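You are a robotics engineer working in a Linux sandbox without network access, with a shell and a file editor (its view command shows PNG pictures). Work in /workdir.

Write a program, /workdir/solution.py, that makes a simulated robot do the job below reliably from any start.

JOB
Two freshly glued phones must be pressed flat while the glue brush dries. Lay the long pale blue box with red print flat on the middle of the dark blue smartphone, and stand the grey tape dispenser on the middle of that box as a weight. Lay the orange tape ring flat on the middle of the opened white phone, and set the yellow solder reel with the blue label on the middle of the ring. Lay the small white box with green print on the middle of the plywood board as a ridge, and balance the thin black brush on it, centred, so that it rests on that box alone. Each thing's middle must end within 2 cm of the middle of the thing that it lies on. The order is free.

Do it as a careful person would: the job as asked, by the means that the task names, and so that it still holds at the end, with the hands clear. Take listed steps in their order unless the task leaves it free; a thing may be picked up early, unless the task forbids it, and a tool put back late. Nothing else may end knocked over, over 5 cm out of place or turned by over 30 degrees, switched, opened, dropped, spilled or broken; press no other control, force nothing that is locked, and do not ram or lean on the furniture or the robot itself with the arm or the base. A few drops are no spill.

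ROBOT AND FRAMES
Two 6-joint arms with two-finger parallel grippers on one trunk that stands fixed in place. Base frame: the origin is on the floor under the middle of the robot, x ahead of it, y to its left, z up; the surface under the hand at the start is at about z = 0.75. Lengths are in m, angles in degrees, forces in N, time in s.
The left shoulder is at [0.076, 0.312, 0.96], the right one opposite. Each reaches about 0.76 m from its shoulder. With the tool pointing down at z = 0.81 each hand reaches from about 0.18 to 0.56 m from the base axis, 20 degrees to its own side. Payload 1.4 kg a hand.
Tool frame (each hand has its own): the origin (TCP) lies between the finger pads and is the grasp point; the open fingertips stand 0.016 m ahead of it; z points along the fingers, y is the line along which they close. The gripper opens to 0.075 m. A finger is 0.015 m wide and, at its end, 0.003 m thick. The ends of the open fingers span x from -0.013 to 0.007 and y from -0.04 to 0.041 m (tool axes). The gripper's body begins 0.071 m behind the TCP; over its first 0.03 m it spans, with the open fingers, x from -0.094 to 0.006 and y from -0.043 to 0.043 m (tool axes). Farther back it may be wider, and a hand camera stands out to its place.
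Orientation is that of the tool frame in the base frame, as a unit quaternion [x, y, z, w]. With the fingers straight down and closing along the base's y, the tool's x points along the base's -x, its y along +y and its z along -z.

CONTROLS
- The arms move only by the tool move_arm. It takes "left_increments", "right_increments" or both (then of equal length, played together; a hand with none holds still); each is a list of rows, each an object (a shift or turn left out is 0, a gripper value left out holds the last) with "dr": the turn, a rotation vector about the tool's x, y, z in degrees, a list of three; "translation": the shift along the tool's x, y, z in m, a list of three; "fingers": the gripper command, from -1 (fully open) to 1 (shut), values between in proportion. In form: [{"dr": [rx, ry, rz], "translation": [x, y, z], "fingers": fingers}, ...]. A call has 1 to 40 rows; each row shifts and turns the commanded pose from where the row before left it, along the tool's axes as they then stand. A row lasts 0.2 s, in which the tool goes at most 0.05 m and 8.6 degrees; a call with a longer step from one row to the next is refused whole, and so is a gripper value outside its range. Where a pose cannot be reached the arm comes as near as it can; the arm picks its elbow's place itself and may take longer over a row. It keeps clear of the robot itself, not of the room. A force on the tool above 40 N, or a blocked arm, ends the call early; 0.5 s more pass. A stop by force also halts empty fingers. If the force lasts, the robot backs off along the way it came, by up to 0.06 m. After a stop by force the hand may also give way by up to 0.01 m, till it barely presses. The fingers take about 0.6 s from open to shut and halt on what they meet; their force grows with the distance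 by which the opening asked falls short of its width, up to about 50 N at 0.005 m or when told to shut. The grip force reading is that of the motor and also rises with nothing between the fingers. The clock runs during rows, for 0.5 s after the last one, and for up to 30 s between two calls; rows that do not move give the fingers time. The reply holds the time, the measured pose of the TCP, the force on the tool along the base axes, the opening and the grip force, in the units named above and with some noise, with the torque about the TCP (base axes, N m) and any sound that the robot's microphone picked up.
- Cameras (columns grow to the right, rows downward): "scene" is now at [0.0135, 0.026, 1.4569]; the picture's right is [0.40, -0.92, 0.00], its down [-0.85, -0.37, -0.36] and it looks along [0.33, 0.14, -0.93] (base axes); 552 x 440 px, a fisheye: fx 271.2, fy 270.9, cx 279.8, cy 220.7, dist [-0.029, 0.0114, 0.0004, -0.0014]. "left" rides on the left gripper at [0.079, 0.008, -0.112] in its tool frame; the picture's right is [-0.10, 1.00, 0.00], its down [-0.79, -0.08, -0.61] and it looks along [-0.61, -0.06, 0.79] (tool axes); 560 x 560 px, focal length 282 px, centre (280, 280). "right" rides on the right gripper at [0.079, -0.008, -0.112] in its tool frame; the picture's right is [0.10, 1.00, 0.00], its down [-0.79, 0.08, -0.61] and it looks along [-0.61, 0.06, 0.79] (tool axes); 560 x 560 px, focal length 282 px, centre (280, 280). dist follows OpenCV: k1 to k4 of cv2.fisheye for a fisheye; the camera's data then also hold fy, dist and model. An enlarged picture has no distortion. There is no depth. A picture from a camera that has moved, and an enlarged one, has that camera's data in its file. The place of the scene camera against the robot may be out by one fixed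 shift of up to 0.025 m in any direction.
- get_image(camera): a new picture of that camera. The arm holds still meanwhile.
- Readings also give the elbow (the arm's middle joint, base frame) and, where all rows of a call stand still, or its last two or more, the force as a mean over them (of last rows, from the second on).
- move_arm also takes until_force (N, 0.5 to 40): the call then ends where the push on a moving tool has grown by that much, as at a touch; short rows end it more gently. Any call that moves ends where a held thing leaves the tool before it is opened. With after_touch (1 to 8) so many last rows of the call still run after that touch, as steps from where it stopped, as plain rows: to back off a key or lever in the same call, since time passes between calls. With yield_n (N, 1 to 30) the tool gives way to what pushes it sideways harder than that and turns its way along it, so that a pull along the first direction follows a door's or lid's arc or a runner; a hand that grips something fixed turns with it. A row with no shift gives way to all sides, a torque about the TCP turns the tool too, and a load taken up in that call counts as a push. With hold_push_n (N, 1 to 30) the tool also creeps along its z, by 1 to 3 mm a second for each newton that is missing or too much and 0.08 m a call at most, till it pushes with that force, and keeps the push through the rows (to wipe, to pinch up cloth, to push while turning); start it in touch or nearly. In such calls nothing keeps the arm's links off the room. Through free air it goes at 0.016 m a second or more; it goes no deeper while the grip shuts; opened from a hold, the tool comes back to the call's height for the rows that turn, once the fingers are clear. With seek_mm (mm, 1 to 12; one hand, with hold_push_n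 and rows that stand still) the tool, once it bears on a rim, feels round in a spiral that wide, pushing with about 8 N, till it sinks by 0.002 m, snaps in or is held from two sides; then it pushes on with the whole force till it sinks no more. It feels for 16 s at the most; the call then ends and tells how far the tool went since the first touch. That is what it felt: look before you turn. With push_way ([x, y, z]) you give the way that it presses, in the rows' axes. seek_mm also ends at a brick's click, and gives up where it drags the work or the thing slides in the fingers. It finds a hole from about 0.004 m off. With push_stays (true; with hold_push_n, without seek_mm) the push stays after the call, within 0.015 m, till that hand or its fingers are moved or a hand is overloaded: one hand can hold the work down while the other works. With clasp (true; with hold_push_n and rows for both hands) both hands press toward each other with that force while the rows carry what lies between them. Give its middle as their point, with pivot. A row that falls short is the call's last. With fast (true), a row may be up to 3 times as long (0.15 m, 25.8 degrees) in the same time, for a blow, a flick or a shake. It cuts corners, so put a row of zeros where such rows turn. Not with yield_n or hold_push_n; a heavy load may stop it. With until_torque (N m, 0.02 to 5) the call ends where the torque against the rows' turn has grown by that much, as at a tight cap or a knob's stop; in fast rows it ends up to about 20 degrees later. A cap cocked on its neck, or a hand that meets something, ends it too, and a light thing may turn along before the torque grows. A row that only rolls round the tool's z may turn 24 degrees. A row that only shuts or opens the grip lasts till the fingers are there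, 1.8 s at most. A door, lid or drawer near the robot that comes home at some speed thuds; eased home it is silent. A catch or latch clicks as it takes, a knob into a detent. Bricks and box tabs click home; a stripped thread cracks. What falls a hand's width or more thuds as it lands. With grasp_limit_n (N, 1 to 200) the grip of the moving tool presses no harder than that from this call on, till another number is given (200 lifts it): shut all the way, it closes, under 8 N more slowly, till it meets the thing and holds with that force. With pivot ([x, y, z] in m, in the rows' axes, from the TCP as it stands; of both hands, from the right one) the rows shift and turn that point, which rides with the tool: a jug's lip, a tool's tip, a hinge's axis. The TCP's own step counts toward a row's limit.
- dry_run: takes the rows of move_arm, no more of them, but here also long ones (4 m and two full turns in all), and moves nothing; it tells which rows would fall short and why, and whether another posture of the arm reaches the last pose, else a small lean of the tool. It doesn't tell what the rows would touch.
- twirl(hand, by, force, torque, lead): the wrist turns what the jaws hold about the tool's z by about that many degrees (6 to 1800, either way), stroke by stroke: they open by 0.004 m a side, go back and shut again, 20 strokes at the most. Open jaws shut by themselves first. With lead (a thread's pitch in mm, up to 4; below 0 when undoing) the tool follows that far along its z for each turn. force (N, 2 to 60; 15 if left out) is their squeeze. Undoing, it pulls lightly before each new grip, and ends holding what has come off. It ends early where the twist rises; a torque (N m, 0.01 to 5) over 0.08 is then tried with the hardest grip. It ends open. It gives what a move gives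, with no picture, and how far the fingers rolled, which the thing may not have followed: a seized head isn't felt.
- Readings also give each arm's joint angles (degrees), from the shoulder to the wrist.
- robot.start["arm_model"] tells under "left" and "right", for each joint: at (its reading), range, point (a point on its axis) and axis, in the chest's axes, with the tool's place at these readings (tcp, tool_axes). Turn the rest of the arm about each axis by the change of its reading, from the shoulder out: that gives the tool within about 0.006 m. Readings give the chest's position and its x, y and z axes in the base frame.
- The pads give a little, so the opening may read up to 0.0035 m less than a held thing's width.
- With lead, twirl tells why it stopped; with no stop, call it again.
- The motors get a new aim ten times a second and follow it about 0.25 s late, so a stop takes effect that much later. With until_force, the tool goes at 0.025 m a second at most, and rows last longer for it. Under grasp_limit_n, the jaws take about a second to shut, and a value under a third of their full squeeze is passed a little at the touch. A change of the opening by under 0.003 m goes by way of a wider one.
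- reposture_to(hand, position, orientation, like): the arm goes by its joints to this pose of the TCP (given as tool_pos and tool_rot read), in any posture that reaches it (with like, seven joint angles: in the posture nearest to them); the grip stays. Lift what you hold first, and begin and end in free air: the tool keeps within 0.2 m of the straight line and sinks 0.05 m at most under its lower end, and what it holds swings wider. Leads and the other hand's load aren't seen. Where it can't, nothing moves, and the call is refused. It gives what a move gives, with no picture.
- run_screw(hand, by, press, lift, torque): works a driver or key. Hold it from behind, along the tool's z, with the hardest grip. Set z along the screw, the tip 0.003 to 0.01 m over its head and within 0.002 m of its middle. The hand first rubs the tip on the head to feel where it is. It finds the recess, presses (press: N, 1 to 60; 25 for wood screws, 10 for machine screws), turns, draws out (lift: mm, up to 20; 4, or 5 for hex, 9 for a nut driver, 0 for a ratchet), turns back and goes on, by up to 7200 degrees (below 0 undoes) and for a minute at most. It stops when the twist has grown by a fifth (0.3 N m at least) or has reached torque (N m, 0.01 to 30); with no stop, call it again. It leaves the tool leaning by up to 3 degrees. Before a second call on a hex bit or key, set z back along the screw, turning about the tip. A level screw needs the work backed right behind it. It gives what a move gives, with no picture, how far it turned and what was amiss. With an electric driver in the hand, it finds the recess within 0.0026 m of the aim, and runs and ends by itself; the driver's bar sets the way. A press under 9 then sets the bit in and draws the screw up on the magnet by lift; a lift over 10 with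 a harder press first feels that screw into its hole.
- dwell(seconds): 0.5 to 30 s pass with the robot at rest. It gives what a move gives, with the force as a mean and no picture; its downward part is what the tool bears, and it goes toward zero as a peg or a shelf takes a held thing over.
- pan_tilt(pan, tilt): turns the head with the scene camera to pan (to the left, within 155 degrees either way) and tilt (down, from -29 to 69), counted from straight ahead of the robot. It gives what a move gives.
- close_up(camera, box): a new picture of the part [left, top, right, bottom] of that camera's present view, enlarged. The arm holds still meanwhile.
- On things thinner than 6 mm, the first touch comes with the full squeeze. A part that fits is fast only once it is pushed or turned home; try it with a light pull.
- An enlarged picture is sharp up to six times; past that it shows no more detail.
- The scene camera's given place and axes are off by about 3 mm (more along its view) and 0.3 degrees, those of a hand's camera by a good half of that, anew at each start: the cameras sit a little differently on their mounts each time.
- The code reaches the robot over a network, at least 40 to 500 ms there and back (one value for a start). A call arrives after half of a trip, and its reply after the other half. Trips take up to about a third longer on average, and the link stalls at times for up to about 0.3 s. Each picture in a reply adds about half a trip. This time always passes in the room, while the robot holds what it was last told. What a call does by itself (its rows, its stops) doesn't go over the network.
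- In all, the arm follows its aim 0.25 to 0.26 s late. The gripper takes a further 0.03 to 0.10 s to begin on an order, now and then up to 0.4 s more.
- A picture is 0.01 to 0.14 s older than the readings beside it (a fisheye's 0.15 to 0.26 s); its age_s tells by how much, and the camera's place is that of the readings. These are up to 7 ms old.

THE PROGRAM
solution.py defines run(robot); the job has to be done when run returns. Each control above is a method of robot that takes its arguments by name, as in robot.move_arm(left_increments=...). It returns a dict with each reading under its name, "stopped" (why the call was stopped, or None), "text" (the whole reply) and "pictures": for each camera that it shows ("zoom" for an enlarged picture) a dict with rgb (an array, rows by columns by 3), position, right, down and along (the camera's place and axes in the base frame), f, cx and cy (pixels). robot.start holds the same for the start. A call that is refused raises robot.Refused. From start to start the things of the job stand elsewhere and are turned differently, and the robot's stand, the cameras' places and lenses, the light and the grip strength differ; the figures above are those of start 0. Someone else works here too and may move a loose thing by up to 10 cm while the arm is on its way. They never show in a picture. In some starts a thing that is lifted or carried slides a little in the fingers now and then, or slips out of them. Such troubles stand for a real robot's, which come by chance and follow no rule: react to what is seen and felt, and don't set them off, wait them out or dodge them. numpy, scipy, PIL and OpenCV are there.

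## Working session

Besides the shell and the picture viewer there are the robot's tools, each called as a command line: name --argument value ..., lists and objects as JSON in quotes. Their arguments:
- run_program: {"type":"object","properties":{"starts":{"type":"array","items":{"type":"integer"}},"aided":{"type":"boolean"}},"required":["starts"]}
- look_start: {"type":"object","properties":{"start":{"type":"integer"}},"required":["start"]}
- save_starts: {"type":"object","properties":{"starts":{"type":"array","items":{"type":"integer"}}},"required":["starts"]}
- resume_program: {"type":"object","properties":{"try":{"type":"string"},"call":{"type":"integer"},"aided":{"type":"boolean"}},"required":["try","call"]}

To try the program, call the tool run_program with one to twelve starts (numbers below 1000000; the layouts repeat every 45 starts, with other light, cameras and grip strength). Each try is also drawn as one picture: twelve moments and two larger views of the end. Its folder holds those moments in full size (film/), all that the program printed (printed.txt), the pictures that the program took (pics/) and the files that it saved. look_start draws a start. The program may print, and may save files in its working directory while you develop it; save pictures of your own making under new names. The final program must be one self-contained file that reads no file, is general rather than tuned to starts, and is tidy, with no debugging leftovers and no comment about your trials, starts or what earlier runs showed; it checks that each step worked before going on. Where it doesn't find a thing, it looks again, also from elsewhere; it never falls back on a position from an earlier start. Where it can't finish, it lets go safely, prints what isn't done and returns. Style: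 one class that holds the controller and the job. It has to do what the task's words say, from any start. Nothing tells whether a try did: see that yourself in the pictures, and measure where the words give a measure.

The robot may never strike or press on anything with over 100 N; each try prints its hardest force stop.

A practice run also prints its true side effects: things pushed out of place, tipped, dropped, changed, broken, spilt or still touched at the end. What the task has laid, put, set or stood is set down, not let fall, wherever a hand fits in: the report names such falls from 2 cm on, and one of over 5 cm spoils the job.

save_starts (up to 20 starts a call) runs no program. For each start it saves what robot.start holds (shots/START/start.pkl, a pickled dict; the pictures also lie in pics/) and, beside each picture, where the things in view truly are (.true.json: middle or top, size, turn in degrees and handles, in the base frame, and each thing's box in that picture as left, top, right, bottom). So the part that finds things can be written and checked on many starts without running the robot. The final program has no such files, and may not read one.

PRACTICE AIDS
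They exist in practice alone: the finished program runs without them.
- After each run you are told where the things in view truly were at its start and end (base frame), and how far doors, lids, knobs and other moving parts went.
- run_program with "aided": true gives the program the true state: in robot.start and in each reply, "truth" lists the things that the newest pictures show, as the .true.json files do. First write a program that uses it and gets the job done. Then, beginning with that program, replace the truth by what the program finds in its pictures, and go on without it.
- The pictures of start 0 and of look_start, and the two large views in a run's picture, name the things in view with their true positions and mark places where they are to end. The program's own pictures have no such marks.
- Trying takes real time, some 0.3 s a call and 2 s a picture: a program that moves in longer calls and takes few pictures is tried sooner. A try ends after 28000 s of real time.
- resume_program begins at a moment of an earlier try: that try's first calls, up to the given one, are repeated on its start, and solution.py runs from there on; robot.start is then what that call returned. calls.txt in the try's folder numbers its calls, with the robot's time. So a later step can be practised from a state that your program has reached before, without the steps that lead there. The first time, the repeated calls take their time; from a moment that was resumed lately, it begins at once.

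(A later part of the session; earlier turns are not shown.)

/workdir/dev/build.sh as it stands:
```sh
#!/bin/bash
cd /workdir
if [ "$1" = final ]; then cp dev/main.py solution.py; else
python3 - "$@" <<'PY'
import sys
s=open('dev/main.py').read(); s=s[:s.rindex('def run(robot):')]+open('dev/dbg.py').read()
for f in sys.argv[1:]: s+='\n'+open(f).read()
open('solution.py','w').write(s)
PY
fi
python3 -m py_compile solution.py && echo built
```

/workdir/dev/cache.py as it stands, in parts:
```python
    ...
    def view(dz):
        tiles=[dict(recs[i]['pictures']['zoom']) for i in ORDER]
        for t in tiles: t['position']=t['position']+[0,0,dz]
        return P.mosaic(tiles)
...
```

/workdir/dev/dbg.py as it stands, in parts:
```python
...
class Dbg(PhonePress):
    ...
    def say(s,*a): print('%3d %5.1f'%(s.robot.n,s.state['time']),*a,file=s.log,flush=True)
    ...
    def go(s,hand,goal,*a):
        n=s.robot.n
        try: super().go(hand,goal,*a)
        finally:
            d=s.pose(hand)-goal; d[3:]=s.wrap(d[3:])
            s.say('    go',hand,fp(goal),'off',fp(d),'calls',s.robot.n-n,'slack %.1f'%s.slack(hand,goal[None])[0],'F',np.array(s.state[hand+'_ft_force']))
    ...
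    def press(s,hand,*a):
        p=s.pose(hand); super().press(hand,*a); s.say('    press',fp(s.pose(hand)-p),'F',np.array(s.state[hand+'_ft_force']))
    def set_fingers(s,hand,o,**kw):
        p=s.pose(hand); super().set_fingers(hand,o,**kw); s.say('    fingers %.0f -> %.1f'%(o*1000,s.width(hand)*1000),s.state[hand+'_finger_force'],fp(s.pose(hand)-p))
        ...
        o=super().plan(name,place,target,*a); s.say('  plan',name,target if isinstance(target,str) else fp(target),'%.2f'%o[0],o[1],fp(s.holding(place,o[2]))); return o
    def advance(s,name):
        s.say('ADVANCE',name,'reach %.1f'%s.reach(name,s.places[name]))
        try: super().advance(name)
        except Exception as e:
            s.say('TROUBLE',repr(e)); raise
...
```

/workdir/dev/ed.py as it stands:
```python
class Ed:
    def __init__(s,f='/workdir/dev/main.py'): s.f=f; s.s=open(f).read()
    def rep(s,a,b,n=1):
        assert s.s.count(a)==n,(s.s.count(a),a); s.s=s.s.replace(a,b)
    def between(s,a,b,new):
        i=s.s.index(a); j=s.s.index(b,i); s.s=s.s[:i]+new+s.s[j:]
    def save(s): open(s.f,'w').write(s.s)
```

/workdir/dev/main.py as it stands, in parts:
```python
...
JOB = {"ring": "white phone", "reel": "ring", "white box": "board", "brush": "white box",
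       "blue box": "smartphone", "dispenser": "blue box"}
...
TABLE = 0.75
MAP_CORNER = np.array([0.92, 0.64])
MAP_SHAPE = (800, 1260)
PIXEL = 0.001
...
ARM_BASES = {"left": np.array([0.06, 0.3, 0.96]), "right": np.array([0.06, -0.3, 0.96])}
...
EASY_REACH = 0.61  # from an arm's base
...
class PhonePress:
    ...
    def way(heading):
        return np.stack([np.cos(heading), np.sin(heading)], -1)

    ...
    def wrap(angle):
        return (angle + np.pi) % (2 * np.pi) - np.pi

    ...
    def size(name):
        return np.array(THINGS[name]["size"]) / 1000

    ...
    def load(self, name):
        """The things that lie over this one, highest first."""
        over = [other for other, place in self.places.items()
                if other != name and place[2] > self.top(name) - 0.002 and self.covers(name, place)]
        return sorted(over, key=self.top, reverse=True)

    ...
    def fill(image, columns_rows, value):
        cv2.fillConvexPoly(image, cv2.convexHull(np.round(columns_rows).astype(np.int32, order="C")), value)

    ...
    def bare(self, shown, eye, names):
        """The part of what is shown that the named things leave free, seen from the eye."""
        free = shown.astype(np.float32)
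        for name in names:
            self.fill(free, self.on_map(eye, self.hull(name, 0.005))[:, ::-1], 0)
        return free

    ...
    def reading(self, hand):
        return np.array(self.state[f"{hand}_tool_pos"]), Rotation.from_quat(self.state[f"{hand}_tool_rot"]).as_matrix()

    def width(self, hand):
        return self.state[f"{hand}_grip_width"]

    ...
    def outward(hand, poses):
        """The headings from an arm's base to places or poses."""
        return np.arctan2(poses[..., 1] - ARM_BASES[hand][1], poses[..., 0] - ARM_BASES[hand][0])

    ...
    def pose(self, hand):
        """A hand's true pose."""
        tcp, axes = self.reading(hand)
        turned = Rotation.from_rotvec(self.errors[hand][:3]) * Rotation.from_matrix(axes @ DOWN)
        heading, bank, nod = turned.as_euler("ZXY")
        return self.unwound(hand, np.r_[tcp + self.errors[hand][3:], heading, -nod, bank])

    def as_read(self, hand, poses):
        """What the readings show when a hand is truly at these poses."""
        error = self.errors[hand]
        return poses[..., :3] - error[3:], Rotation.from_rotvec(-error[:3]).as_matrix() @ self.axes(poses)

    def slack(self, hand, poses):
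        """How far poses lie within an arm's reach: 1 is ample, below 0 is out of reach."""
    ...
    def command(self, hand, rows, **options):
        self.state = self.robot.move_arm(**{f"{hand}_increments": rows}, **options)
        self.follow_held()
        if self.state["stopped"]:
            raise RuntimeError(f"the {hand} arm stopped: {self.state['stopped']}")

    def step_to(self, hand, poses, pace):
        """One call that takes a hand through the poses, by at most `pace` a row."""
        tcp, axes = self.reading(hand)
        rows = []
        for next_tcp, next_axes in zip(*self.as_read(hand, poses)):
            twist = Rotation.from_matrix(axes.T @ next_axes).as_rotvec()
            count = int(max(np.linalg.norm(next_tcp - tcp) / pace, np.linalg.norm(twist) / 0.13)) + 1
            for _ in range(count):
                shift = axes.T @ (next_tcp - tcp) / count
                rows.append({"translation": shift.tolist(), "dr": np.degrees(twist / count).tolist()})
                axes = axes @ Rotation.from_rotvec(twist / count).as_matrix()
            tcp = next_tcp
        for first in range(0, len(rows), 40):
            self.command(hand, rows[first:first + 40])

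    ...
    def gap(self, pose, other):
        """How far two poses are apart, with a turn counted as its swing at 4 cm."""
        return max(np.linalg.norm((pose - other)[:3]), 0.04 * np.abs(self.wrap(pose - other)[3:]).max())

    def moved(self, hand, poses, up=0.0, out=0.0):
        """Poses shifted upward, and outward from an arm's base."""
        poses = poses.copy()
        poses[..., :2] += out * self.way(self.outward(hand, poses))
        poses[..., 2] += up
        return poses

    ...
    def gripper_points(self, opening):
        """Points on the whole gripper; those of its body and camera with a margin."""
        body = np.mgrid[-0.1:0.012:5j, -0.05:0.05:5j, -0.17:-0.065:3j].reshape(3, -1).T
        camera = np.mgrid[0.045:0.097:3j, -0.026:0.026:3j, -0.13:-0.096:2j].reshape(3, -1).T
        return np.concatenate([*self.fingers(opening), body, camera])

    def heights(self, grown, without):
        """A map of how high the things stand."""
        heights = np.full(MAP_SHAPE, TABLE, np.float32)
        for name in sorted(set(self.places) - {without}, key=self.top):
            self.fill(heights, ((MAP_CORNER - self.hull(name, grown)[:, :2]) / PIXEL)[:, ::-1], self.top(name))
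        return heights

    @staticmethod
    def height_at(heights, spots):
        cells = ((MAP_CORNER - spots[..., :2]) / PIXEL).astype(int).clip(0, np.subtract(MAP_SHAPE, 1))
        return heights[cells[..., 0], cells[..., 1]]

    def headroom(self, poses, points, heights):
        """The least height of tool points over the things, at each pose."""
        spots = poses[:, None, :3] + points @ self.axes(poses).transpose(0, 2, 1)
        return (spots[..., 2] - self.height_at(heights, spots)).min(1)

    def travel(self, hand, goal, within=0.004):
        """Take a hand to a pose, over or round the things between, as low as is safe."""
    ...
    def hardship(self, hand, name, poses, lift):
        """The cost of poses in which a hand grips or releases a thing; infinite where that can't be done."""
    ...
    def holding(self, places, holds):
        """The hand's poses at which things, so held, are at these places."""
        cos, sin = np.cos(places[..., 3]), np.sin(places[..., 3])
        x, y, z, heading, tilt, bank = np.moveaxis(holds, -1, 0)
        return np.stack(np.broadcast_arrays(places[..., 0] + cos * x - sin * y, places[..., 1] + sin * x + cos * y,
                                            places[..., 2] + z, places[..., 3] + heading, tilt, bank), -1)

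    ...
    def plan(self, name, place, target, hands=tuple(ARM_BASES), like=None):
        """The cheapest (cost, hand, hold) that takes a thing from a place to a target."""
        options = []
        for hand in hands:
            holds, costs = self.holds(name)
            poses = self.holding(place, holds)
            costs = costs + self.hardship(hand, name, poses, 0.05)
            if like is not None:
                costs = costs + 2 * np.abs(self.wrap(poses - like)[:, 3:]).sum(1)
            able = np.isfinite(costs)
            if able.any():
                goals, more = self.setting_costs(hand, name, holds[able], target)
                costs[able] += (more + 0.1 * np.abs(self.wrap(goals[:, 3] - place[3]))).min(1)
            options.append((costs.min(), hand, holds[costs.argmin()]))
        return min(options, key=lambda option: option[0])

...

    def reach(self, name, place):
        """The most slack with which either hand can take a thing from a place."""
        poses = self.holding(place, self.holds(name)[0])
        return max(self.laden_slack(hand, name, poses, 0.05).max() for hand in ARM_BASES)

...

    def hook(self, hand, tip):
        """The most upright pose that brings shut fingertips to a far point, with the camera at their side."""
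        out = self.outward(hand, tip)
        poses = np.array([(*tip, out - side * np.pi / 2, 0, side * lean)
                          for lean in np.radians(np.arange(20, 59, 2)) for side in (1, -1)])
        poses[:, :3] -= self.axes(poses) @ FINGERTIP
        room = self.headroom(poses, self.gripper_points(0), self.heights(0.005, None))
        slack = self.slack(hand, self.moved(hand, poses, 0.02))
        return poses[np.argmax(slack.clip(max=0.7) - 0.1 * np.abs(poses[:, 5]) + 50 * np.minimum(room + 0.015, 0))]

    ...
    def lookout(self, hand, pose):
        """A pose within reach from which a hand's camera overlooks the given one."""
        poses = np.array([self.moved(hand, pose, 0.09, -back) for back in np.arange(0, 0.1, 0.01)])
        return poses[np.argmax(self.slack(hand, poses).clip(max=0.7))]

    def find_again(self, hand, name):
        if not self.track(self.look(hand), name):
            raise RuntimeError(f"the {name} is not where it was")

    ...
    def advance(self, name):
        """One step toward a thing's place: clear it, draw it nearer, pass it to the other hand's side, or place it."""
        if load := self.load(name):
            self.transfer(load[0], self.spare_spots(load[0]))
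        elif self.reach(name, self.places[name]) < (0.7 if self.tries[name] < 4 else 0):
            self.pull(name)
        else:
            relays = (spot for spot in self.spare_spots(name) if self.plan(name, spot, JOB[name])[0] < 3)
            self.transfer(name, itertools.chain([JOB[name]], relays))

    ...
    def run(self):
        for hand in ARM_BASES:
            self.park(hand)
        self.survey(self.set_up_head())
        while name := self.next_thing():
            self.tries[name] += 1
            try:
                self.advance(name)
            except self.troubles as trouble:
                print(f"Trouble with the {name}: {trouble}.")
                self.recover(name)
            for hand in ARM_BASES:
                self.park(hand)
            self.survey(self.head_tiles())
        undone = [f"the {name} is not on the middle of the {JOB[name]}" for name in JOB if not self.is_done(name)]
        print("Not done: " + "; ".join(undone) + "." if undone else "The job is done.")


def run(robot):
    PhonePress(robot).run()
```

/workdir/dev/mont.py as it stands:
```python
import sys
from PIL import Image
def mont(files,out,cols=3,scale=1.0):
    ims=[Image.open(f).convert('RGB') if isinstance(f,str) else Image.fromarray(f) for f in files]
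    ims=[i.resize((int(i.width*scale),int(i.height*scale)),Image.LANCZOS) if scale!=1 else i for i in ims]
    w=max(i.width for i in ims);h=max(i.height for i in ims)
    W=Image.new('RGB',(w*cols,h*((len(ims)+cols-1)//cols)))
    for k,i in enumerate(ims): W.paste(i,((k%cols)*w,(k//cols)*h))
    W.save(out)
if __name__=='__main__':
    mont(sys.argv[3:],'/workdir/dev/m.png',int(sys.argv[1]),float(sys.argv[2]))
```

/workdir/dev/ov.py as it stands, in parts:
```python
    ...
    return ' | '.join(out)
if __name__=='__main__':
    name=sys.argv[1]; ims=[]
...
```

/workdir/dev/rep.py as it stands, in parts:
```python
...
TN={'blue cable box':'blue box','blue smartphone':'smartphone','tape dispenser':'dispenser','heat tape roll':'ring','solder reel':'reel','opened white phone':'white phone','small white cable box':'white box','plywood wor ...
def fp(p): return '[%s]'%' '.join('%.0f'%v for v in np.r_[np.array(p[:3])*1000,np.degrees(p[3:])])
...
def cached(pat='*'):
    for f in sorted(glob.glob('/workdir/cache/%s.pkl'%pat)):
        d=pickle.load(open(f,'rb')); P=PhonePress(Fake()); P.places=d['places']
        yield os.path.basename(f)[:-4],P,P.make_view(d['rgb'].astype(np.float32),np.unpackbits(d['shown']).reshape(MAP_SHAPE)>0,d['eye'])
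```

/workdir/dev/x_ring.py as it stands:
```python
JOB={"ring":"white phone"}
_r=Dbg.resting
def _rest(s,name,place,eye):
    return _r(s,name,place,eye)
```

run_program --starts '[0,6,137]' --aided true

```text
start 0: the program crashed; ended at 9 s after 10 calls; force stops 0; side effects: none; picture: runs/012_start0/film.png
truly, at the start (base frame, m): blue cable box middle [0.483, 0.219, 0.762], turned 90.0 degrees; blue smartphone middle [0.56, 0.117, 0.754], turned 180.0 degrees; tape dispenser middle [0.426, 0.404, 0.786], turned -180.0 degrees; heat tape roll middle [0.765, 0.092, 0.756], turned 174.0 degrees; opened white phone middle [0.58, -0.1, 0.753], turned 90.0 degrees; small white cable box middle [0.497, -0.13, 0.765], turned 90.0 degrees; plywood work board middle [0.393, 0.001, 0.754], turned 93.0 degrees; black board brush middle [0.437, -0.365, 0.758], turned 180.0 degrees; red screwdriver middle [0.4, 0.511, 0.756], turned 90.0 degrees; phone battery middle [0.58, -0.128, 0.754], turned 91.0 degrees; tweezers leg middle [0.323, -0.45, 0.754], turned to -0.0 degrees (shut 0.0, open 5.0); steel tweezers middle [0.317, -0.44, 0.754], turned 90.0 degrees; pale phone mid-frame middle [0.42, -0.45, 0.753], turned 90.0 degrees
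truly, at the end (base frame, m): blue cable box middle [0.483, 0.219, 0.762], turned 90.0 degrees; blue smartphone middle [0.56, 0.117, 0.754], turned 180.0 degrees; tape dispenser middle [0.426, 0.404, 0.786], turned -180.0 degrees; heat tape roll middle [0.765, 0.092, 0.756], turned 174.0 degrees; opened white phone middle [0.58, -0.1, 0.753], turned 90.0 degrees; solder reel middle [0.63, -0.231, 0.763], turned 90.0 degrees; small white cable box middle [0.497, -0.13, 0.765], turned 90.0 degrees; plywood work board middle [0.393, 0.001, 0.754], turned 93.0 degrees; black board brush middle [0.437, -0.365, 0.758], turned 180.0 degrees; red screwdriver middle [0.4, 0.511, 0.756], turned 90.0 degrees; steel tweezers middle [0.317, -0.44, 0.754], turned 90.0 degrees; tweezers leg middle [0.323, -0.45, 0.754], turned to -0.0 degrees (shut 0.0, open 5.0); pale phone mid-frame middle [0.42, -0.45, 0.753], turned 90.0 degrees; white adaptor box middle [0.565, -0.55, 0.78], turned 86.0 degrees
truly, parts that move: tweezers leg turns from 0 (shut) to 5 (open) degrees: -0 at the start, -0 to -0 on the way, -0 at the end
Traceback (most recent call last):
  File "solution.py", line 1139, in run
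    Dbg(robot).run()
    ~~~~~~~~~~~~~~^^
  File "solution.py", line 1047, in run
    self.advance(name)
    ~~~~~~~~~~~~^^^^^^
  File "solution.py", line 1135, in advance
    try: super().advance(name)
         ~~~~~~~~~~~~~~~^^^^^^
  File "solution.py", line 1002, in advance
    self.pull(name)
    ~~~~~~~~~^^^^^^
  File "solution.py", line 896, in pull
    hand = min(ARM_BASES, key=lambda hand: np.linalg.norm((self.places[name] - ARM_BASES[hand])[:2]))
  File "solution.py", line 896, in <lambda>
    hand = min(ARM_BASES, key=lambda hand: np.linalg.norm((self.places[name] - ARM_BASES[hand])[:2]))
                                                           ~~~~~~~~~~~~~~~~~~^~~~~~~~~~~~~~~~~
ValueError: operands could not be broadcast together with shapes (4,) (3,)

start 6: the program crashed; ended at 14 s after 12 calls; force stops 0; side effects: none; picture: runs/012_start6/film.png
truly, at the start (base frame, m): blue cable box middle [0.403, 0.23, 0.762], turned 90.0 degrees; blue smartphone middle [0.51, 0.067, 0.754], turned 180.0 degrees; tape dispenser middle [0.405, 0.348, 0.786], turned -180.0 degrees; heat tape roll middle [0.73, 0.034, 0.756], turned 0.0 degrees; opened white phone middle [0.53, -0.15, 0.753], turned 90.0 degrees; solder reel middle [0.58, -0.281, 0.763], turned 90.0 degrees; small white cable box middle [0.275, -0.233, 0.765], turned 90.0 degrees; plywood work board middle [0.385, -0.089, 0.754], turned 84.0 degrees; black board brush middle [0.442, -0.368, 0.758], turned 180.0 degrees; phone battery middle [0.53, -0.178, 0.754], turned 91.0 degrees; dark phone mid-frame middle [0.64, 0.195, 0.753], turned 82.0 degrees; pale phone mid-frame middle [0.37, -0.5, 0.753], turned 90.0 degrees; red screwdriver middle [0.35, 0.461, 0.756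], turned 90.0 degrees; iron stand middle [0.733, -0.153, 0.792], turned 90.0 degrees; steel parts dish middle [0.692, -0.312, 0.757], turned 90.0 degrees; blue main board middle [0.735, -0.07, 0.751], turned 62.0 degrees
truly, at the end (base frame, m): blue cable box middle [0.403, 0.23, 0.762], turned 90.0 degrees; blue smartphone middle [0.51, 0.067, 0.754], turned 180.0 degrees; tape dispenser middle [0.405, 0.348, 0.786], turned -180.0 degrees; heat tape roll middle [0.73, 0.034, 0.756], turned 0.0 degrees; opened white phone middle [0.53, -0.15, 0.753], turned 90.0 degrees; solder reel middle [0.58, -0.281, 0.763], turned 90.0 degrees; small white cable box middle [0.275, -0.233, 0.765], turned 90.0 degrees; plywood work board middle [0.385, -0.089, 0.754], turned 84.0 degrees; black board brush middle [0.442, -0.368, 0.758], turned 180.0 degrees; red screwdriver middle [0.35, 0.461, 0.756], turned 90.0 degrees; steel tweezers middle [0.267, -0.49, 0.754], turned 90.0 degrees; tweezers leg middle [0.273, -0.5, 0.754], turned to -0.0 degrees (shut 0.0, open 5.0); pale phone mid-frame middle [0.37, -0.5, 0.753], turned 90.0 degrees; phone battery middle [0.53, -0.178, 0.754], turned 91.0 degrees; white adaptor box middle [0.515, -0.6, 0.78], turned 86.0 degrees; red glue box middle [0.625, 0.41, 0.81], turned 95.0 degrees
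truly, parts that move: far board screw turns from 0 (shut) to 360 (open) degrees: 0 at the start, 0 to 0 on the way, 0 at the end; tweezers leg turns from 0 (shut) to 5 (open) degrees: -0 at the start, -0 to -0 on the way, -0 at the end
Traceback (most recent call last):
  File "solution.py", line 1139, in run
    Dbg(robot).run()
    ~~~~~~~~~~~~~~^^
  File "solution.py", line 1047, in run
    self.advance(name)
    ~~~~~~~~~~~~^^^^^^
  File "solution.py", line 1135, in advance
    try: super().advance(name)
         ~~~~~~~~~~~~~~~^^^^^^
  File "solution.py", line 1002, in advance
    self.pull(name)
    ~~~~~~~~~^^^^^^
  File "solution.py", line 896, in pull
    hand = min(ARM_BASES, key=lambda hand: np.linalg.norm((self.places[name] - ARM_BASES[hand])[:2]))
  File "solution.py", line 896, in <lambda>
    hand = min(ARM_BASES, key=lambda hand: np.linalg.norm((self.places[name] - ARM_BASES[hand])[:2]))
                                                           ~~~~~~~~~~~~~~~~~~^~~~~~~~~~~~~~~~~
ValueError: operands could not be broadcast together with shapes (4,) (3,)

start 137: the program crashed; ended at 10 s after 11 calls; force stops 0; side effects: none; picture: runs/012_start137/film.png
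truly, at the start (base frame, m): blue cable box middle [0.341, 0.103, 0.762], turned 90.0 degrees; blue smartphone middle [0.56, 0.067, 0.754], turned 180.0 degrees; tape dispenser middle [0.4, 0.314, 0.786], turned -180.0 degrees; heat tape roll middle [0.663, -0.025, 0.756], turned 145.0 degrees; opened white phone middle [0.58, -0.15, 0.753], turned 90.0 degrees; solder reel middle [0.63, -0.281, 0.763], turned 90.0 degrees; small white cable box middle [0.339, -0.362, 0.765], turned 90.0 degrees; plywood work board middle [0.323, -0.117, 0.754], turned -102.0 degrees; black board brush middle [0.437, -0.293, 0.758], turned 180.0 degrees; phone battery middle [0.58, -0.178, 0.754], turned 91.0 degrees; steel tweezers middle [0.317, -0.49, 0.754], turned 90.0 degrees; tweezers leg middle [0.323, -0.5, 0.754], turned to -0.0 degrees (shut 0.0, open 5.0); dark phone mid-frame middle [0.69, 0.195, 0.753], turned 82.0 degrees; pale phone mid-frame middle [0.42, -0.5, 0.753], turned 90.0 degrees
truly, at the end (base frame, m): blue cable box middle [0.341, 0.103, 0.762], turned 90.0 degrees; blue smartphone middle [0.56, 0.067, 0.754], turned 180.0 degrees; tape dispenser middle [0.4, 0.314, 0.786], turned -180.0 degrees; heat tape roll middle [0.663, -0.025, 0.756], turned 145.0 degrees; opened white phone middle [0.58, -0.15, 0.753], turned 90.0 degrees; solder reel middle [0.63, -0.281, 0.763], turned 90.0 degrees; small white cable box middle [0.339, -0.362, 0.765], turned 90.0 degrees; plywood work board middle [0.323, -0.117, 0.754], turned -102.0 degrees; black board brush middle [0.437, -0.293, 0.758], turned 180.0 degrees; steel tweezers middle [0.317, -0.49, 0.754], turned 90.0 degrees; tweezers leg middle [0.323, -0.5, 0.754], turned to -0.0 degrees (shut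 0.0, open 5.0); red screwdriver middle [0.4, 0.461, 0.756], turned 90.0 degrees; pale phone mid-frame middle [0.42, -0.5, 0.753], turned 90.0 degrees
truly, parts that move: tweezers leg turns from 0 (shut) to 5 (open) degrees: -0 at the start, -0 to -0 on the way, -0 at the end
Traceback (most recent call last):
  File "solution.py", line 1139, in run
    Dbg(robot).run()
    ~~~~~~~~~~~~~~^^
  File "solution.py", line 1047, in run
    self.advance(name)
    ~~~~~~~~~~~~^^^^^^
  File "solution.py", line 1135, in advance
    try: super().advance(name)
         ~~~~~~~~~~~~~~~^^^^^^
  File "solution.py", line 1002, in advance
    self.pull(name)
    ~~~~~~~~~^^^^^^
  File "solution.py", line 896, in pull
    hand = min(ARM_BASES, key=lambda hand: np.linalg.norm((self.places[name] - ARM_BASES[hand])[:2]))
  File "solution.py", line 896, in <lambda>
    hand = min(ARM_BASES, key=lambda hand: np.linalg.norm((self.places[name] - ARM_BASES[hand])[:2]))
                                                           ~~~~~~~~~~~~~~~~~~^~~~~~~~~~~~~~~~~
ValueError: operands could not be broadcast together with shapes (4,) (3,)
```

```bash
cd /workdir && python3 - <<'E'
import sys; sys.path.insert(0,'/workdir/dev')
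from ed import Ed
e=Ed()
e.rep('''    def unwound(self''','''    @staticmethod
    def distance(hand, place):
        return np.linalg.norm(place[:2] - ARM_BASES[hand][:2])

    def unwound(self''')
e.rep('key=lambda hand: np.linalg.norm((self.places[name] - ARM_BASES[hand])[:2]))','key=lambda hand: self.distance(hand, self.places[name]))')
e.rep('''                left = np.linalg.norm((spot - ARM_BASES[hand])[:2])
                options.append((1 - max(left, EASY_REACH) -''','''                options.append((1 - max(self.distance(hand, spot), EASY_REACH) -''')
e.rep('np.arange(-75, 76, 15)','np.arange(-45, 46, 15)')
e.save()
E
cat > dev/mock.py <<'E'
# kinematic mock: runs the whole job logic on the saved layouts, without pictures
from rep import *
def layout(s):
    T={}
    for k in (s,s+45):
      if os.path.exists(f'/workdir/shots/{k}'):
        for c in ['scene','left','right']:
            for t in json.load(open(f'/workdir/shots/{k}/pics/000_{c}.true.json'))['things']:
                if t['name'] in TN: T[TN[t['name']]]=t
    yaw={'dispenser':180,'brush':180,'reel':-90,'smartphone':90}
    pl={n:np.array([*t['centre'][:2],.75,np.radians(t['yaw']+yaw.get(n,0))]) for n,t in T.items()}
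    if 'reel' in pl: pl['reel'][0]-=.015
    else: pl['reel']=pl['white phone']+(.035,-.131,0,-np.pi/2)
    return pl
class Mock:
    class Refused(Exception): pass
    def __init__(s):
        s.start={'stopped':None,'time':0}
        for h,p in (('left',[.26,.47,.98]),('right',[.32,-.09,.96])): s.start.update({h+'_tool_pos':p,h+'_tool_rot':[0,1,0,0],h+'_grip_width':.075})
        s.st=dict(s.start); s.worst=9
    def move_arm(s,**k):
        h='left' if 'left_increments' in k else 'right'; st=s.st=dict(s.st); P=s.P
        p,R=np.array(st[h+'_tool_pos']),Rotation.from_quat(st[h+'_tool_rot'])
        assert 0<len(k[h+'_increments'])<=40
        for r in k[h+'_increments']:
            t,d=np.array(r.get('translation',[0,0,0.])),np.array(r.get('dr',[0,0,0.])); assert np.linalg.norm(t)<=.05 and np.linalg.norm(d)<=8.6
            p=p+R.apply(t); R=R*Rotation.from_rotvec(np.radians(d))
            if 'fingers' in r:
                w=(1-r['fingers'])/2*.075
                if w==0:
                    for n in JOB:
                        if np.linalg.norm(P.places[n][:2]-p[:2])<.04 and abs(p[2]-P.places[n][2]-.018)<.018 and not P.load(n): w=P.size(n)[1]
                st[h+'_grip_width']=w
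            st[h+'_tool_pos'],st[h+'_tool_rot']=p,R.as_quat(); P.state=st
            s.worst=min(s.worst,P.slack(h,P.pose(h)[None])[0])
        st['time']+=.2*len(k[h+'_increments'])+.5
        return st
class M(PhonePress):
    def set_up_head(s): pass
    def head_tiles(s): pass
    def survey(s,t): pass
    def look(s,h): pass
    def look_around(s): pass
    def track(s,v,n): return True
    def check_hold(s,*a): pass
    def pull(s,n):
        p=s.places[n].copy(); super().pull(n); s.out.append('PULL %s %.0f'%(fp(s.places[n]-p),1000*min(s.distance(h,s.places[n]) for h in ARM_BASES)))
    def hook(s,*a):
        o=super().hook(*a); s.lean=o[5]; return o
    def plan(s,*a):
        o=super().plan(*a); s.cost=o[0]; return o
    def pick(s,n,t,h,hold):
        super().pick(n,t,h,hold); s.out.append('%s%s %s%.0f %.1f'%(n[:2]+n[-1],'' if isinstance(t,str) else '>SPOT',h[0],np.degrees(hold[4]),s.cost))
if __name__=='__main__':
  import io,contextlib
  for k in eval(sys.argv[1]):
    R=Mock(); P=R.P=M(R); P.out=[]; P.places=layout(k); P.homes=dict(P.places); b=io.StringIO()
    for h in P.errors: P.errors[h]=np.array(eval(sys.argv[2])) if len(sys.argv)>2 else np.zeros(6)
    with contextlib.redirect_stdout(b): P.run()
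    print(k,'|'.join(P.out),'w%.1f'%R.worst,b.getvalue().replace('The job is done.\n','').replace('\n',' ')[:300],flush=True)
E
(python3 dev/mock.py "range(0,45,2)" > /tmp/o1 2>&1 &  python3 dev/mock.py "range(1,45,2)" > /tmp/o2 2>&1; wait); cat /tmp/o1 /tmp/o2 | sort -n
```

```text
0 PULL [-125 37 0 0] 605|rig l45 0.5|rel r25 0.0|whx r15 0.3|brh r15 0.3|blx l25 0.6|dir l35 0.5 w0.2 
1 rig r40 0.3|rel r25 0.0|whx l25 0.2|brh r15 0.1|blx l20 0.7|dir l30 0.4 w0.5 
2 PULL [-45 -21 0 0] 613|rig r35 0.2|rel r25 0.0|whx r15 0.5|brh r15 0.4|blx l30 0.5|dir l35 0.6 w0.5 
3 rig l45 0.5|rel r30 0.1|whx l25 0.2|brh r15 0.1|blx l20 0.7|dir l30 0.4 w0.5 
4 rig l30 0.1|rel r20 0.0|whx r15 0.3|brh r15 0.2|blx l15 0.6|dir l15 0.4 w0.5 
5 rig l45 0.5|rel r25 0.0|whx r15 0.3|brh r15 0.3|blx l20 0.7|dir l30 0.4 w0.5 
6 PULL [-102 41 0 0] 611|rig l45 0.5|rel r15 0.0|whx l30 0.2|brh r15 0.1|blx l15 0.5|dir l25 0.4 w0.5 
7 rig l45 0.5|rel r25 0.0|whx r15 0.3|brh r15 0.3|blx l25 0.5|dir l35 0.5 w0.3 
8 PULL [-30 63 0 0] 646|rig>SPOT l45 0.5|rig r30 0.1|rel r35 0.2|whx r15 0.4|brh r15 0.3|blx l35 0.9|dir l40 0.4 w0.5 
9 rig l45 0.5|rel r25 0.0|whx l20 0.1|brh r15 0.1|blx l25 0.6|dir l35 0.5 w0.3 
10 rig l45 0.5|rel r25 0.0|whx r15 0.4|brh r15 0.3|blx l25 1.0|dir l35 0.5 w0.5 
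11 rig l35 0.2|rel r20 0.0|whx l25 0.2|brh r15 0.1|blx l15 0.6|dir l15 0.4 w0.1 
12 rig l40 0.3|rel r30 0.1|whx r15 0.3|brh r30 0.4|blx l20 0.9|dir l30 0.4 w0.5 
13 rig r35 0.2|rel r15 0.0|whx r15 0.4|brh r15 0.3|blx l15 0.3|dir l25 0.4 w0.5 
14 rig l35 0.2|rel r15 0.0|whx l20 0.1|brh r15 0.1|blx l15 0.7|dir l15 0.4 w0.2 
15 rig l30 0.1|rel r20 0.0|whx l15 0.1|brh r15 0.1|blx l-5 0.8|dir l15 0.4 w0.5 
16 PULL [-87 24 0 0] 607|rig l35 0.2|rel r20 0.0|whx l15 0.1|brh r15 0.1|blx l15 0.6|dir l15 0.4 w0.5 
17 rig l40 0.3|rel r30 0.1|whx r15 0.4|brh r15 0.3|blx l25 0.7|dir l30 0.6 w0.5 
18 rig r45 0.7|rel r25 0.0|whx r15 0.4|brh r15 0.3|blx l25 0.9|dir l35 0.4 w0.5 
19 rig l35 0.2|rel r15 0.0|whx l25 0.2|brh r15 0.1|blx l15 0.4|dir l15 0.4 w0.2 
20 rig l45 0.5|rel r15 0.0|whx l25 0.1|brh r15 0.1|blx l15 0.4|dir l25 0.4 w0.5 
21 rig l45 0.5|rel r25 0.0|whx r15 0.3|brh r15 0.3|blx l20 0.7|dir l30 0.3 w0.5 
22 rig l45 0.5|rel r30 0.1|whx r15 0.3|brh r15 0.3|blx l25 0.6|dir l30 0.6 w0.0 
23 rig r40 0.3|rel r15 0.0|whx l40 0.4|brh r15 0.1|blx l15 0.4|dir l25 0.4 w0.5 
24 PULL [-20 23 0 0] 653|rig>SPOT l45 0.5|rig r35 0.2|rel r35 0.2|whx r15 0.4|brh r15 0.3|blx l25 1.8|dir l35 0.2 w0.2 
25 PULL [-22 45 0 0] 649|rig>SPOT l45 0.5|rig r30 0.1|rel r35 0.2|whx r15 0.4|brh r15 0.3|blx l30 1.9|dir l40 0.4 w0.5 
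26 rig l40 0.3|rel r30 0.1|whx r15 0.3|brh r15 0.3|blx l20 0.7|dir l30 0.4 w0.0 
27 rig l35 0.2|rel r15 0.0|whx r15 0.4|brh r15 0.3|blx l15 0.5|dir l15 0.4 w0.5 
28 rig r35 0.2|rel r15 0.0|whx r15 0.4|brh r15 0.3|blx l15 0.4|dir l25 0.4 w0.5 
29 rig l45 0.5|rel r25 0.0|whx l15 0.1|brh r15 0.1|blx l25 0.6|dir l35 0.5 w0.5 
30 rig l40 0.3|rel r30 0.1|whx l15 0.1|brh r20 0.1|blx l20 0.8|dir l30 0.5 w0.5 
31 rig l30 0.1|rel r20 0.0|whx l20 0.1|brh r15 0.1|blx l15 0.6|dir l15 0.4 w0.5 
32 PULL [-75 28 0 0] 607|rig l45 0.5|rel r15 0.0|whx r15 0.3|brh r15 0.3|blx l15 0.4|dir l25 0.4 w0.5 
33 rig l40 0.3|rel r30 0.1|whx r15 0.3|brh r15 0.3|blx l25 0.6|dir l30 0.6 w0.5 
34 PULL [-91 41 0 0] 604|rig r45 0.5|rel r15 0.0|whx r15 0.4|brh r15 0.3|blx r35 1.0|dir l25 0.4 w0.4 
35 PULL [-87 24 0 0] 610|rig l35 0.2|rel r20 0.0|whx l30 0.2|brh r15 0.1|blx l15 0.6|dir l15 0.4 w0.5 
36 rig>SPOT l45 0.5|rig r20 0.0|rel r25 0.0|whx r15 0.4|brh r15 0.3|blx l-25 3.4|dir l35 0.7 w-2.0 
37 rig l45 0.5|rel r25 0.0|whx l30 0.2|brh r15 0.1|blx l20 0.7|dir l30 0.3 w0.5 
38 PULL [-18 36 0 0] 648|rig>SPOT l45 0.5|rig r30 0.1|rel r35 0.2|whx r15 0.5|brh r15 0.3|blx l25 2.1|dir l35 0.2 w0.0 
39 PULL [-33 73 0 0] 648|rig>SPOT l45 0.5|rig r35 0.2|rel r35 0.2|whx r20 0.4|brh r15 0.3|blx l30 1.0|dir l35 0.3 w0.5 
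40 PULL [0 0 0 0] 670|PULL [0 0 0 0] 670|PULL [0 0 0 0] 670|rig r45 1.4|rel r35 0.2|whx r15 0.4|brh r15 0.3|blx l35 0.8|dir l40 0.4 w0.4 
41 PULL [0 0 0 0] 695|PULL [0 0 0 0] 695|PULL [0 0 0 0] 695|PULL [0 0 0 0] 695|PULL [0 0 0 0] 695|PULL [0 0 0 0] 695|PULL [0 0 0 0] 695|PULL [0 0 0 0] 695|whx r25 0.4|brh r35 0.7|blx l30 0.9|dir l35 0.3 w0.5 Not done: the ring is not on the middle of the white phone; the reel is not on the middle of the ring. 
42 rig l30 0.1|rel r20 0.0|whx r15 0.3|brh r15 0.3|blx l15 0.5|dir l15 0.4 w0.5 
43 rig r40 0.3|rel r15 0.0|whx r15 0.4|brh r15 0.3|blx l15 0.4|dir l25 0.4 w0.5 
44 PULL [-103 38 0 0] 604|rig l35 0.2|rel r15 0.0|whx l30 0.2|brh r15 0.1|blx l15 0.5|dir l15 0.4 w0.5 
```

```bash
cd /workdir && python3 - <<'E'
import sys; sys.path.insert(0,'/workdir/dev')
from ed import Ed
e=Ed()
e.between('    def heights(','    @staticmethod\n    def height_at','''    def heights(self, grown, without):
        """A map of how high the things stand."""
        slices = []
        for name in set(self.places) - {without}:
            hull = self.hull(name, grown)
            levels = np.unique(hull[:, 2])
            slices += [(high, hull[hull[:, 2] >= low, :2]) for low, high in zip(levels, levels[1:])]
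        heights = np.full(MAP_SHAPE, TABLE, np.float32)
        for height, points in sorted(slices, key=lambda piece: piece[0]):
            self.fill(heights, ((MAP_CORNER - points) / PIXEL)[:, ::-1], height)
        return heights

''')
e.between('    def reach(','    def hook(','''    def taking_costs(self, hand, name, place):
        """The ways to hold a thing, and what it costs a hand to take it so from a place."""
        holds, costs = self.holds(name)
        return holds, costs + self.hardship(hand, name, self.holding(place, holds), 0.05)

    def remoteness(self, name, place):
        """How hard it is to take a thing from a place, with a measure even where no hand can."""
        return min(min(self.taking_costs(hand, name, place)[1].min(), 3) + 10 * self.distance(hand, place)
                   for hand in ARM_BASES)

    def slide(self, hand, name):
        """The most helpful shift by which a hand can slide a thing that lies far away, or None."""
        place = self.places[name]
        if self.distance(hand, place) < EASY_REACH + 0.02:
            return None
        pose, heights = self.hook(hand, name), self.heights(0, name)
        gaps = cv2.distanceTransform(np.uint8(heights < place[2] + 0.002), cv2.DIST_L2, 5) * PIXEL
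        needed = min(self.size(name)[0] / 2 + 0.008, self.height_at(gaps, place) - 0.001)
        options = [(self.remoteness(name, place) - 0.3, None)]
        for heading in self.outward(hand, place) + np.radians(np.arange(75, 286, 7.5)):
            shifts = np.outer(np.arange(0.01, 0.15, 0.01), self.way(heading))
            poses = pose + np.pad(shifts, ((0, 0), (0, 4)))
            clear = np.minimum.reduce([self.height_at(gaps, place[:2] + shifts) - needed, self.slack(hand, poses),
                                       self.headroom(poses, self.gripper_points(0), heights) + 0.002]) > 0
            shifts = shifts[np.logical_and.accumulate(clear)]
            if len(shifts) > 1:
                shift = min(shifts[1:], key=lambda shift: max(self.distance(hand, place[:2] + shift), EASY_REACH))
                options.append((self.remoteness(name, place + np.r_[shift, 0, 0]) + np.linalg.norm(shift), shift))
        return min(options, key=lambda option: option[0])[1]

''')
e.rep('''    def hook(self, hand, tip):
        """The most upright pose that brings shut fingertips to a far point, with the camera at their side."""
        out = self.outward(hand, tip)
''','''    def hook(self, hand, name):
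        """The most upright pose that brings shut fingertips onto a far thing, with the camera at their side."""
        tip = self.places[name][:3] + (0, 0, self.size(name)[2])
        out = self.outward(hand, tip)
''')
e.rep('self.heights(0.005, None))','self.heights(0.005, name))')
e.rep('''50 * np.minimum(room + 0.015, 0))]''','''50 * np.minimum(room, 0))]''')
e.rep('''            holds, costs = self.holds(name)
            poses = self.holding(place, holds)
            costs = costs + self.hardship(hand, name, poses, 0.05)
            if like is not None:
                costs = costs + 2 * np.abs(self.wrap(poses - like)[:, 3:]).sum(1)
''','''            holds, costs = self.taking_costs(hand, name, place)
            if like is not None:
                costs += 2 * np.abs(self.wrap(self.holding(place, holds) - like)[:, 3:]).sum(1)
''')
e.between('    def pull(','    def pick(','''    def pull(self, hand, name):
        """Draw a thing that lies too far for a grip nearer, with the shut fingertips."""
        self.set_fingers(hand, 0, grasp_limit_n=20)
        self.travel(hand, self.lookout(hand, self.hook(hand, name)), 0.01)
        for _ in range(2):
            self.find_again(hand, name)
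            pose = self.hook(hand, name)
            self.travel(hand, self.moved(hand, pose, 0.02), 0.003)
        shift = self.slide(hand, name)
        if shift is None:
            return
        self.go(hand, pose, 0.002, 0.012)
        if self.gap(self.pose(hand), pose) > 0.012:
            raise RuntimeError(f"the {name} is out of reach")
        self.press(hand, [{}] * 6, 2)
        count = int(np.linalg.norm(shift) / 0.006) + 1
        step = self.as_read(hand, self.pose(hand))[1].T @ np.r_[shift, 0] / count
        self.press(hand, [{"translation": step.tolist()}] * count, 2)
        self.places[name] = self.places[name] + np.r_[shift, 0, 0]
        self.go(hand, self.moved(hand, self.pose(hand), 0.04), 0.01, 0.02)

''')
e.rep('''        if load := self.load(name):''','''        nearer = min(ARM_BASES, key=lambda hand: self.distance(hand, self.places[name]))
        if load := self.load(name):''')
e.rep('''        elif self.reach(name, self.places[name]) < (0.7 if self.tries[name] < 4 else 0):
            self.pull(name)''','''        elif self.tries[name] < 6 and self.slide(nearer, name) is not None:
            self.pull(nearer, name)''')
e.rep('''self.remoteness(name, place) - 0.3, None''','''self.remoteness(name, place) - 0.7, None''')
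e.save()
e=Ed('/workdir/dev/mock.py')
e.rep('''    def pull(s,n):
        p=s.places[n].copy(); super().pull(n); s.out.append('PULL %s %.0f'%(fp(s.places[n]-p),''','''    def pull(s,h,n):
        p=s.places[n].copy(); super().pull(h,n); s.out.append('PULL %s%.0f %s %.0f'%(h[0],np.degrees(s.lean),fp(s.places[n]-p),''')
e.save()
e=Ed('/workdir/dev/dbg.py')
e.rep("""'reach %.1f'%s.reach(name,s.places[name]))""","""fp(s.places[name]))""")
e.rep("""    def advance(""","""    def slide(s,hand,name):
        o=super().slide(hand,name)
        if o is not None: s.say('  slide',hand,o*1000)
        return o
    def advance(""")
e.save()
E
(python3 dev/mock.py "[0,2,3,6,8,16,18,24,32,36]" > /tmp/o1 2>&1 &  python3 dev/mock.py "[25,34,35,38,39,40,41,44,7,10]" > /tmp/o2 2>&1; wait); cat /tmp/o1 /tmp/o2 | sort -n; dev/build.sh dev/x_ring.py
```

```text
0 PULL l58 [-119 73 0 0] 601|rig l45 0.5|rel r25 0.0|whx r15 0.3|brh r15 0.3|blx l25 0.6|dir l35 0.5 w0.4 
2 PULL r36 [-45 -21 0 0] 613|rig r35 0.2|rel r25 0.0|whx r15 0.5|brh r15 0.4|blx l30 0.5|dir l35 0.6 w0.5 
3 rig l45 0.5|rel r30 0.1|whx l25 0.2|brh r15 0.1|blx l25 0.6|dir l30 0.6 w0.5 
6 PULL l54 [-112 44 0 0] 601|rig l45 0.5|rel r15 0.0|whx l30 0.2|brh r15 0.1|blx l15 0.5|dir l25 0.4 w0.5 
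7 rig l45 0.5|rel r25 0.0|whx r15 0.3|brh r15 0.3|blx l25 0.5|dir l35 0.5 w0.5 
8 PULL l44 [-44 133 0 0] 618|rig>SPOT l40 0.4|rig r30 0.1|rel r35 0.2|whx r15 0.4|brh r15 0.3|blx l35 0.9|dir l40 0.4 w0.5 
10 rig l45 0.5|rel r25 0.0|whx r15 0.4|brh r15 0.3|blx l25 0.7|dir l35 0.5 w0.5 
16 PULL l46 [-86 51 0 0] 601|rig l35 0.2|rel r20 0.0|whx l15 0.1|brh r15 0.1|blx l15 0.6|dir l15 0.4 w0.5 
18 rig r45 0.7|rel r25 0.0|whx r15 0.4|brh r15 0.3|blx l25 0.6|dir l35 0.4 w0.5 
24 PULL l40 [-19 98 0 0] 635|rig>SPOT l40 0.4|rig r35 0.2|rel r35 0.2|whx r15 0.4|brh r15 0.3|blx l30 1.2|dir l35 0.3 w0.5 
25 PULL l42 [-26 138 0 0] 626|rig>SPOT l40 0.3|rig r30 0.1|rel r35 0.2|whx r15 0.4|brh r15 0.3|blx l30 1.5|dir l35 0.3 w0.5 
32 PULL l42 [-90 9 0 0] 601|rig l45 0.5|rel r15 0.0|whx r15 0.3|brh r15 0.3|blx l15 0.4|dir l25 0.4 w0.5 
34 PULL l48 [-131 -50 0 0] 576|rig r30 0.1|rel r15 0.0|whx r15 0.4|brh r15 0.3|blx r40 0.5|dir l25 0.4 w0.5 
35 PULL l48 [-96 27 0 0] 600|rig l35 0.2|rel r20 0.0|whx l30 0.2|brh r15 0.1|blx l15 0.6|dir l15 0.4 w0.5 
36 PULL l36 [-29 75 0 0] 605|rig>SPOT l35 0.2|rig r20 0.0|rel r25 0.0|whx r15 0.4|brh r15 0.3|blx l30 0.7|dir l35 0.6 w0.5 
38 PULL l40 [-28 137 0 0] 617|rig>SPOT l40 0.4|rig r30 0.1|rel r35 0.2|whx r15 0.5|brh r15 0.3|blx l25 2.1|dir l35 0.2 w0.3 
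39 PULL l48 [-34 115 0 0] 636|rig>SPOT l40 0.3|rig r35 0.2|rel r35 0.2|whx r20 0.4|brh r15 0.3|blx l30 1.0|dir l35 0.3 w0.5 
40 rig r45 1.4|rel r35 0.2|whx r15 0.4|brh r15 0.3|blx l35 0.8|dir l40 0.4 w0.4 
41 PULL r46 [2 -110 0 0] 661|rig r45 1.3|rel r40 0.3|whx r25 0.4|brh r35 0.7|blx l30 0.8|dir l35 0.5 w0.5 
44 PULL l52 [-103 38 0 0] 604|rig l35 0.2|rel r15 0.0|whx l30 0.2|brh r15 0.1|blx l15 0.5|dir l15 0.4 w0.5 
built
```

```bash
cd /workdir && cat > /tmp/a.py <<'E'
import sys; sys.path.insert(0,'/workdir/dev')
from rep import *
ims=[]
for pat in ('007_start8_000','008_start129_000','008_start131_000','008_start126_000'):
  for tag,P,v in cached(pat):
    sm=cv2.GaussianBlur(v['rgb'],(0,0),1.5); r,g,b=cv2.split(sm); t=r+g+b+10
    m=(((r-b)/t<0.045)&v['shown']).astype(np.uint8)
    m=cv2.morphologyEx(m,cv2.MORPH_OPEN,np.ones((5,5),np.uint8))*P.bare(v['shown'],v['eye'],P.places).astype(np.uint8)
    im=v['rgb'].clip(0,255).astype(np.uint8).copy(); im[m>0]=im[m>0]//2+np.uint8([0,120,120]); ims.append(im[40:740])
mont(ims,'/workdir/dev/m.png',2,0.62)
E
python3 /tmp/a.py
```

```text
(no output)
```

View /workdir/dev/m.png

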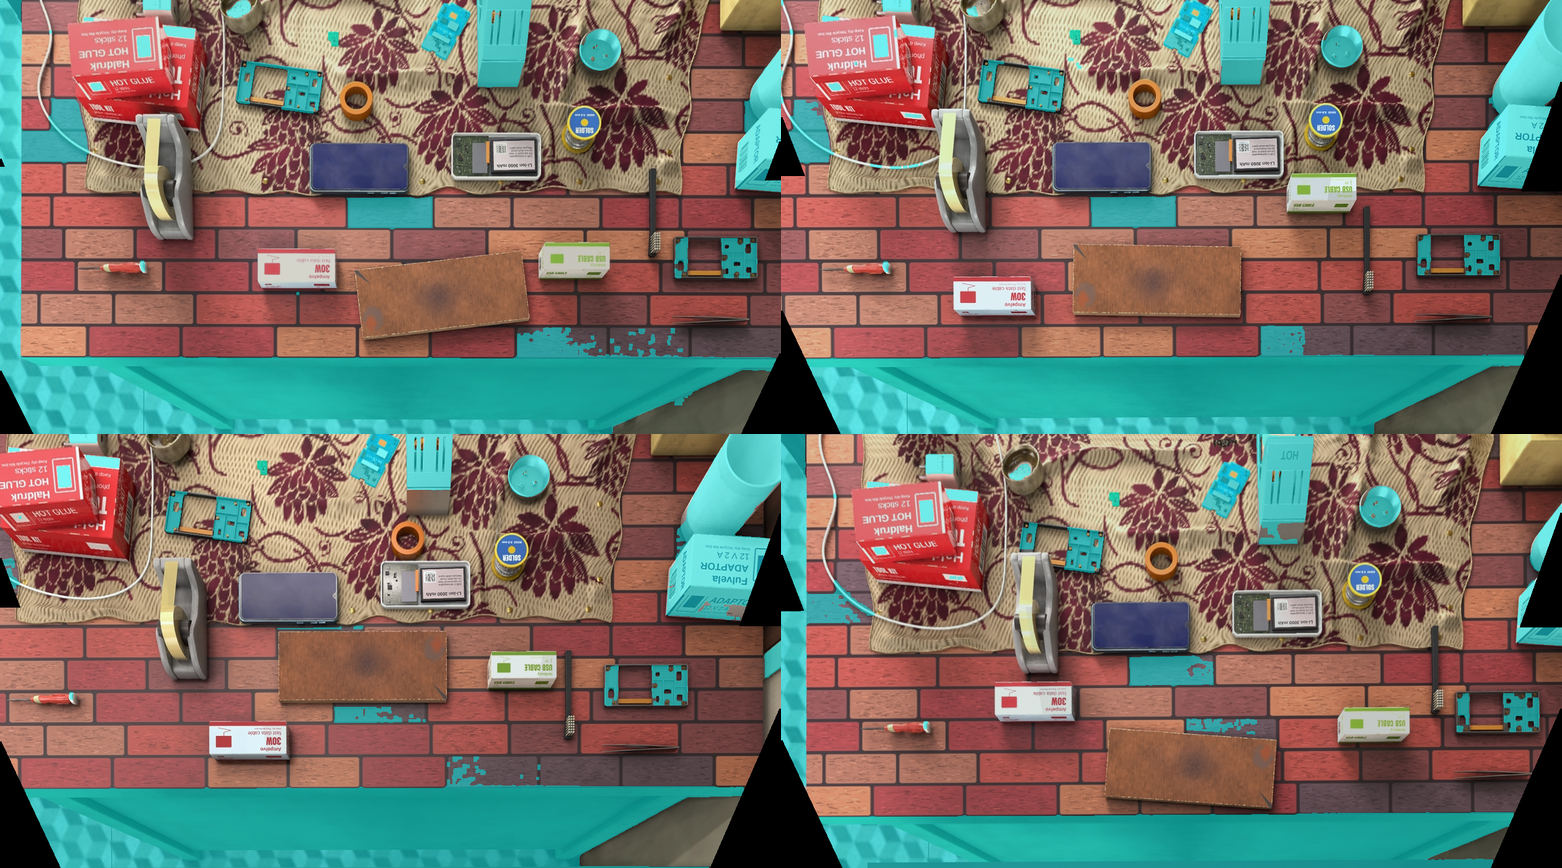

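```bash
cd /workdir && python3 - <<'E'
import sys; sys.path.insert(0,'/workdir/dev')
from ed import Ed
e=Ed()
e.rep('''        gaps = cv2.distanceTransform(np.uint8(heights < place[2] + 0.002), cv2.DIST_L2, 5) * PIXEL
''','''        gaps = cv2.distanceTransform(np.uint8((heights < place[2] + 0.002) & ~self.clutter), cv2.DIST_L2, 5) * PIXEL
''')
e.rep('''for coarse in (1, 2)}
''','''for coarse in (1, 2)}
        cold = np.uint8(cv2.blur(view["tones"][1] + view["tones"][2], (4, 4)) * view["bare"] + 1 - view["bare"] < 0.045)
        self.clutter = cv2.morphologyEx(cold, cv2.MORPH_OPEN, np.ones((5, 5), np.uint8)) > 0
''')
e.rep('''        self.table_detail = {}
''','''        self.table_detail = {}
        self.clutter = np.zeros(MAP_SHAPE, bool)
''')
e.save()
E
dev/build.sh dev/x_ring.py; python3 - <<'E'
import sys; sys.path.insert(0,'/workdir/dev')
from rep import *
for pat in ('007_start8_000','008_start129_000','008_start131_000','008_start130_000','007_start0_000'):
  for tag,P,v in cached(pat):
    P.mosaic=lambda t:v; P.survey(None); h=min(ARM_BASES,key=lambda h:P.distance(h,P.places['ring'])); print(tag,fp(P.places['ring']),h,P.slide(h,'ring'),P.clutter.mean())
E
```

```text
built
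007_start8_000 [711 65 750 90] left [-0.03  0.04] 0.2795505952380952
008_start129_000 [714 53 750 90] left [-0.03  0.11] 0.237265873015873
008_start131_000 [701 -17 750 0] right [ 0.   -0.11] 0.23653769841269842
008_start130_000 [706 -96 750 183] right [ 0.01 -0.14] 0.2676160714285714
007_start0_000 [769 81 750 177] left [-0.13  0.04] 0.21190079365079365
```

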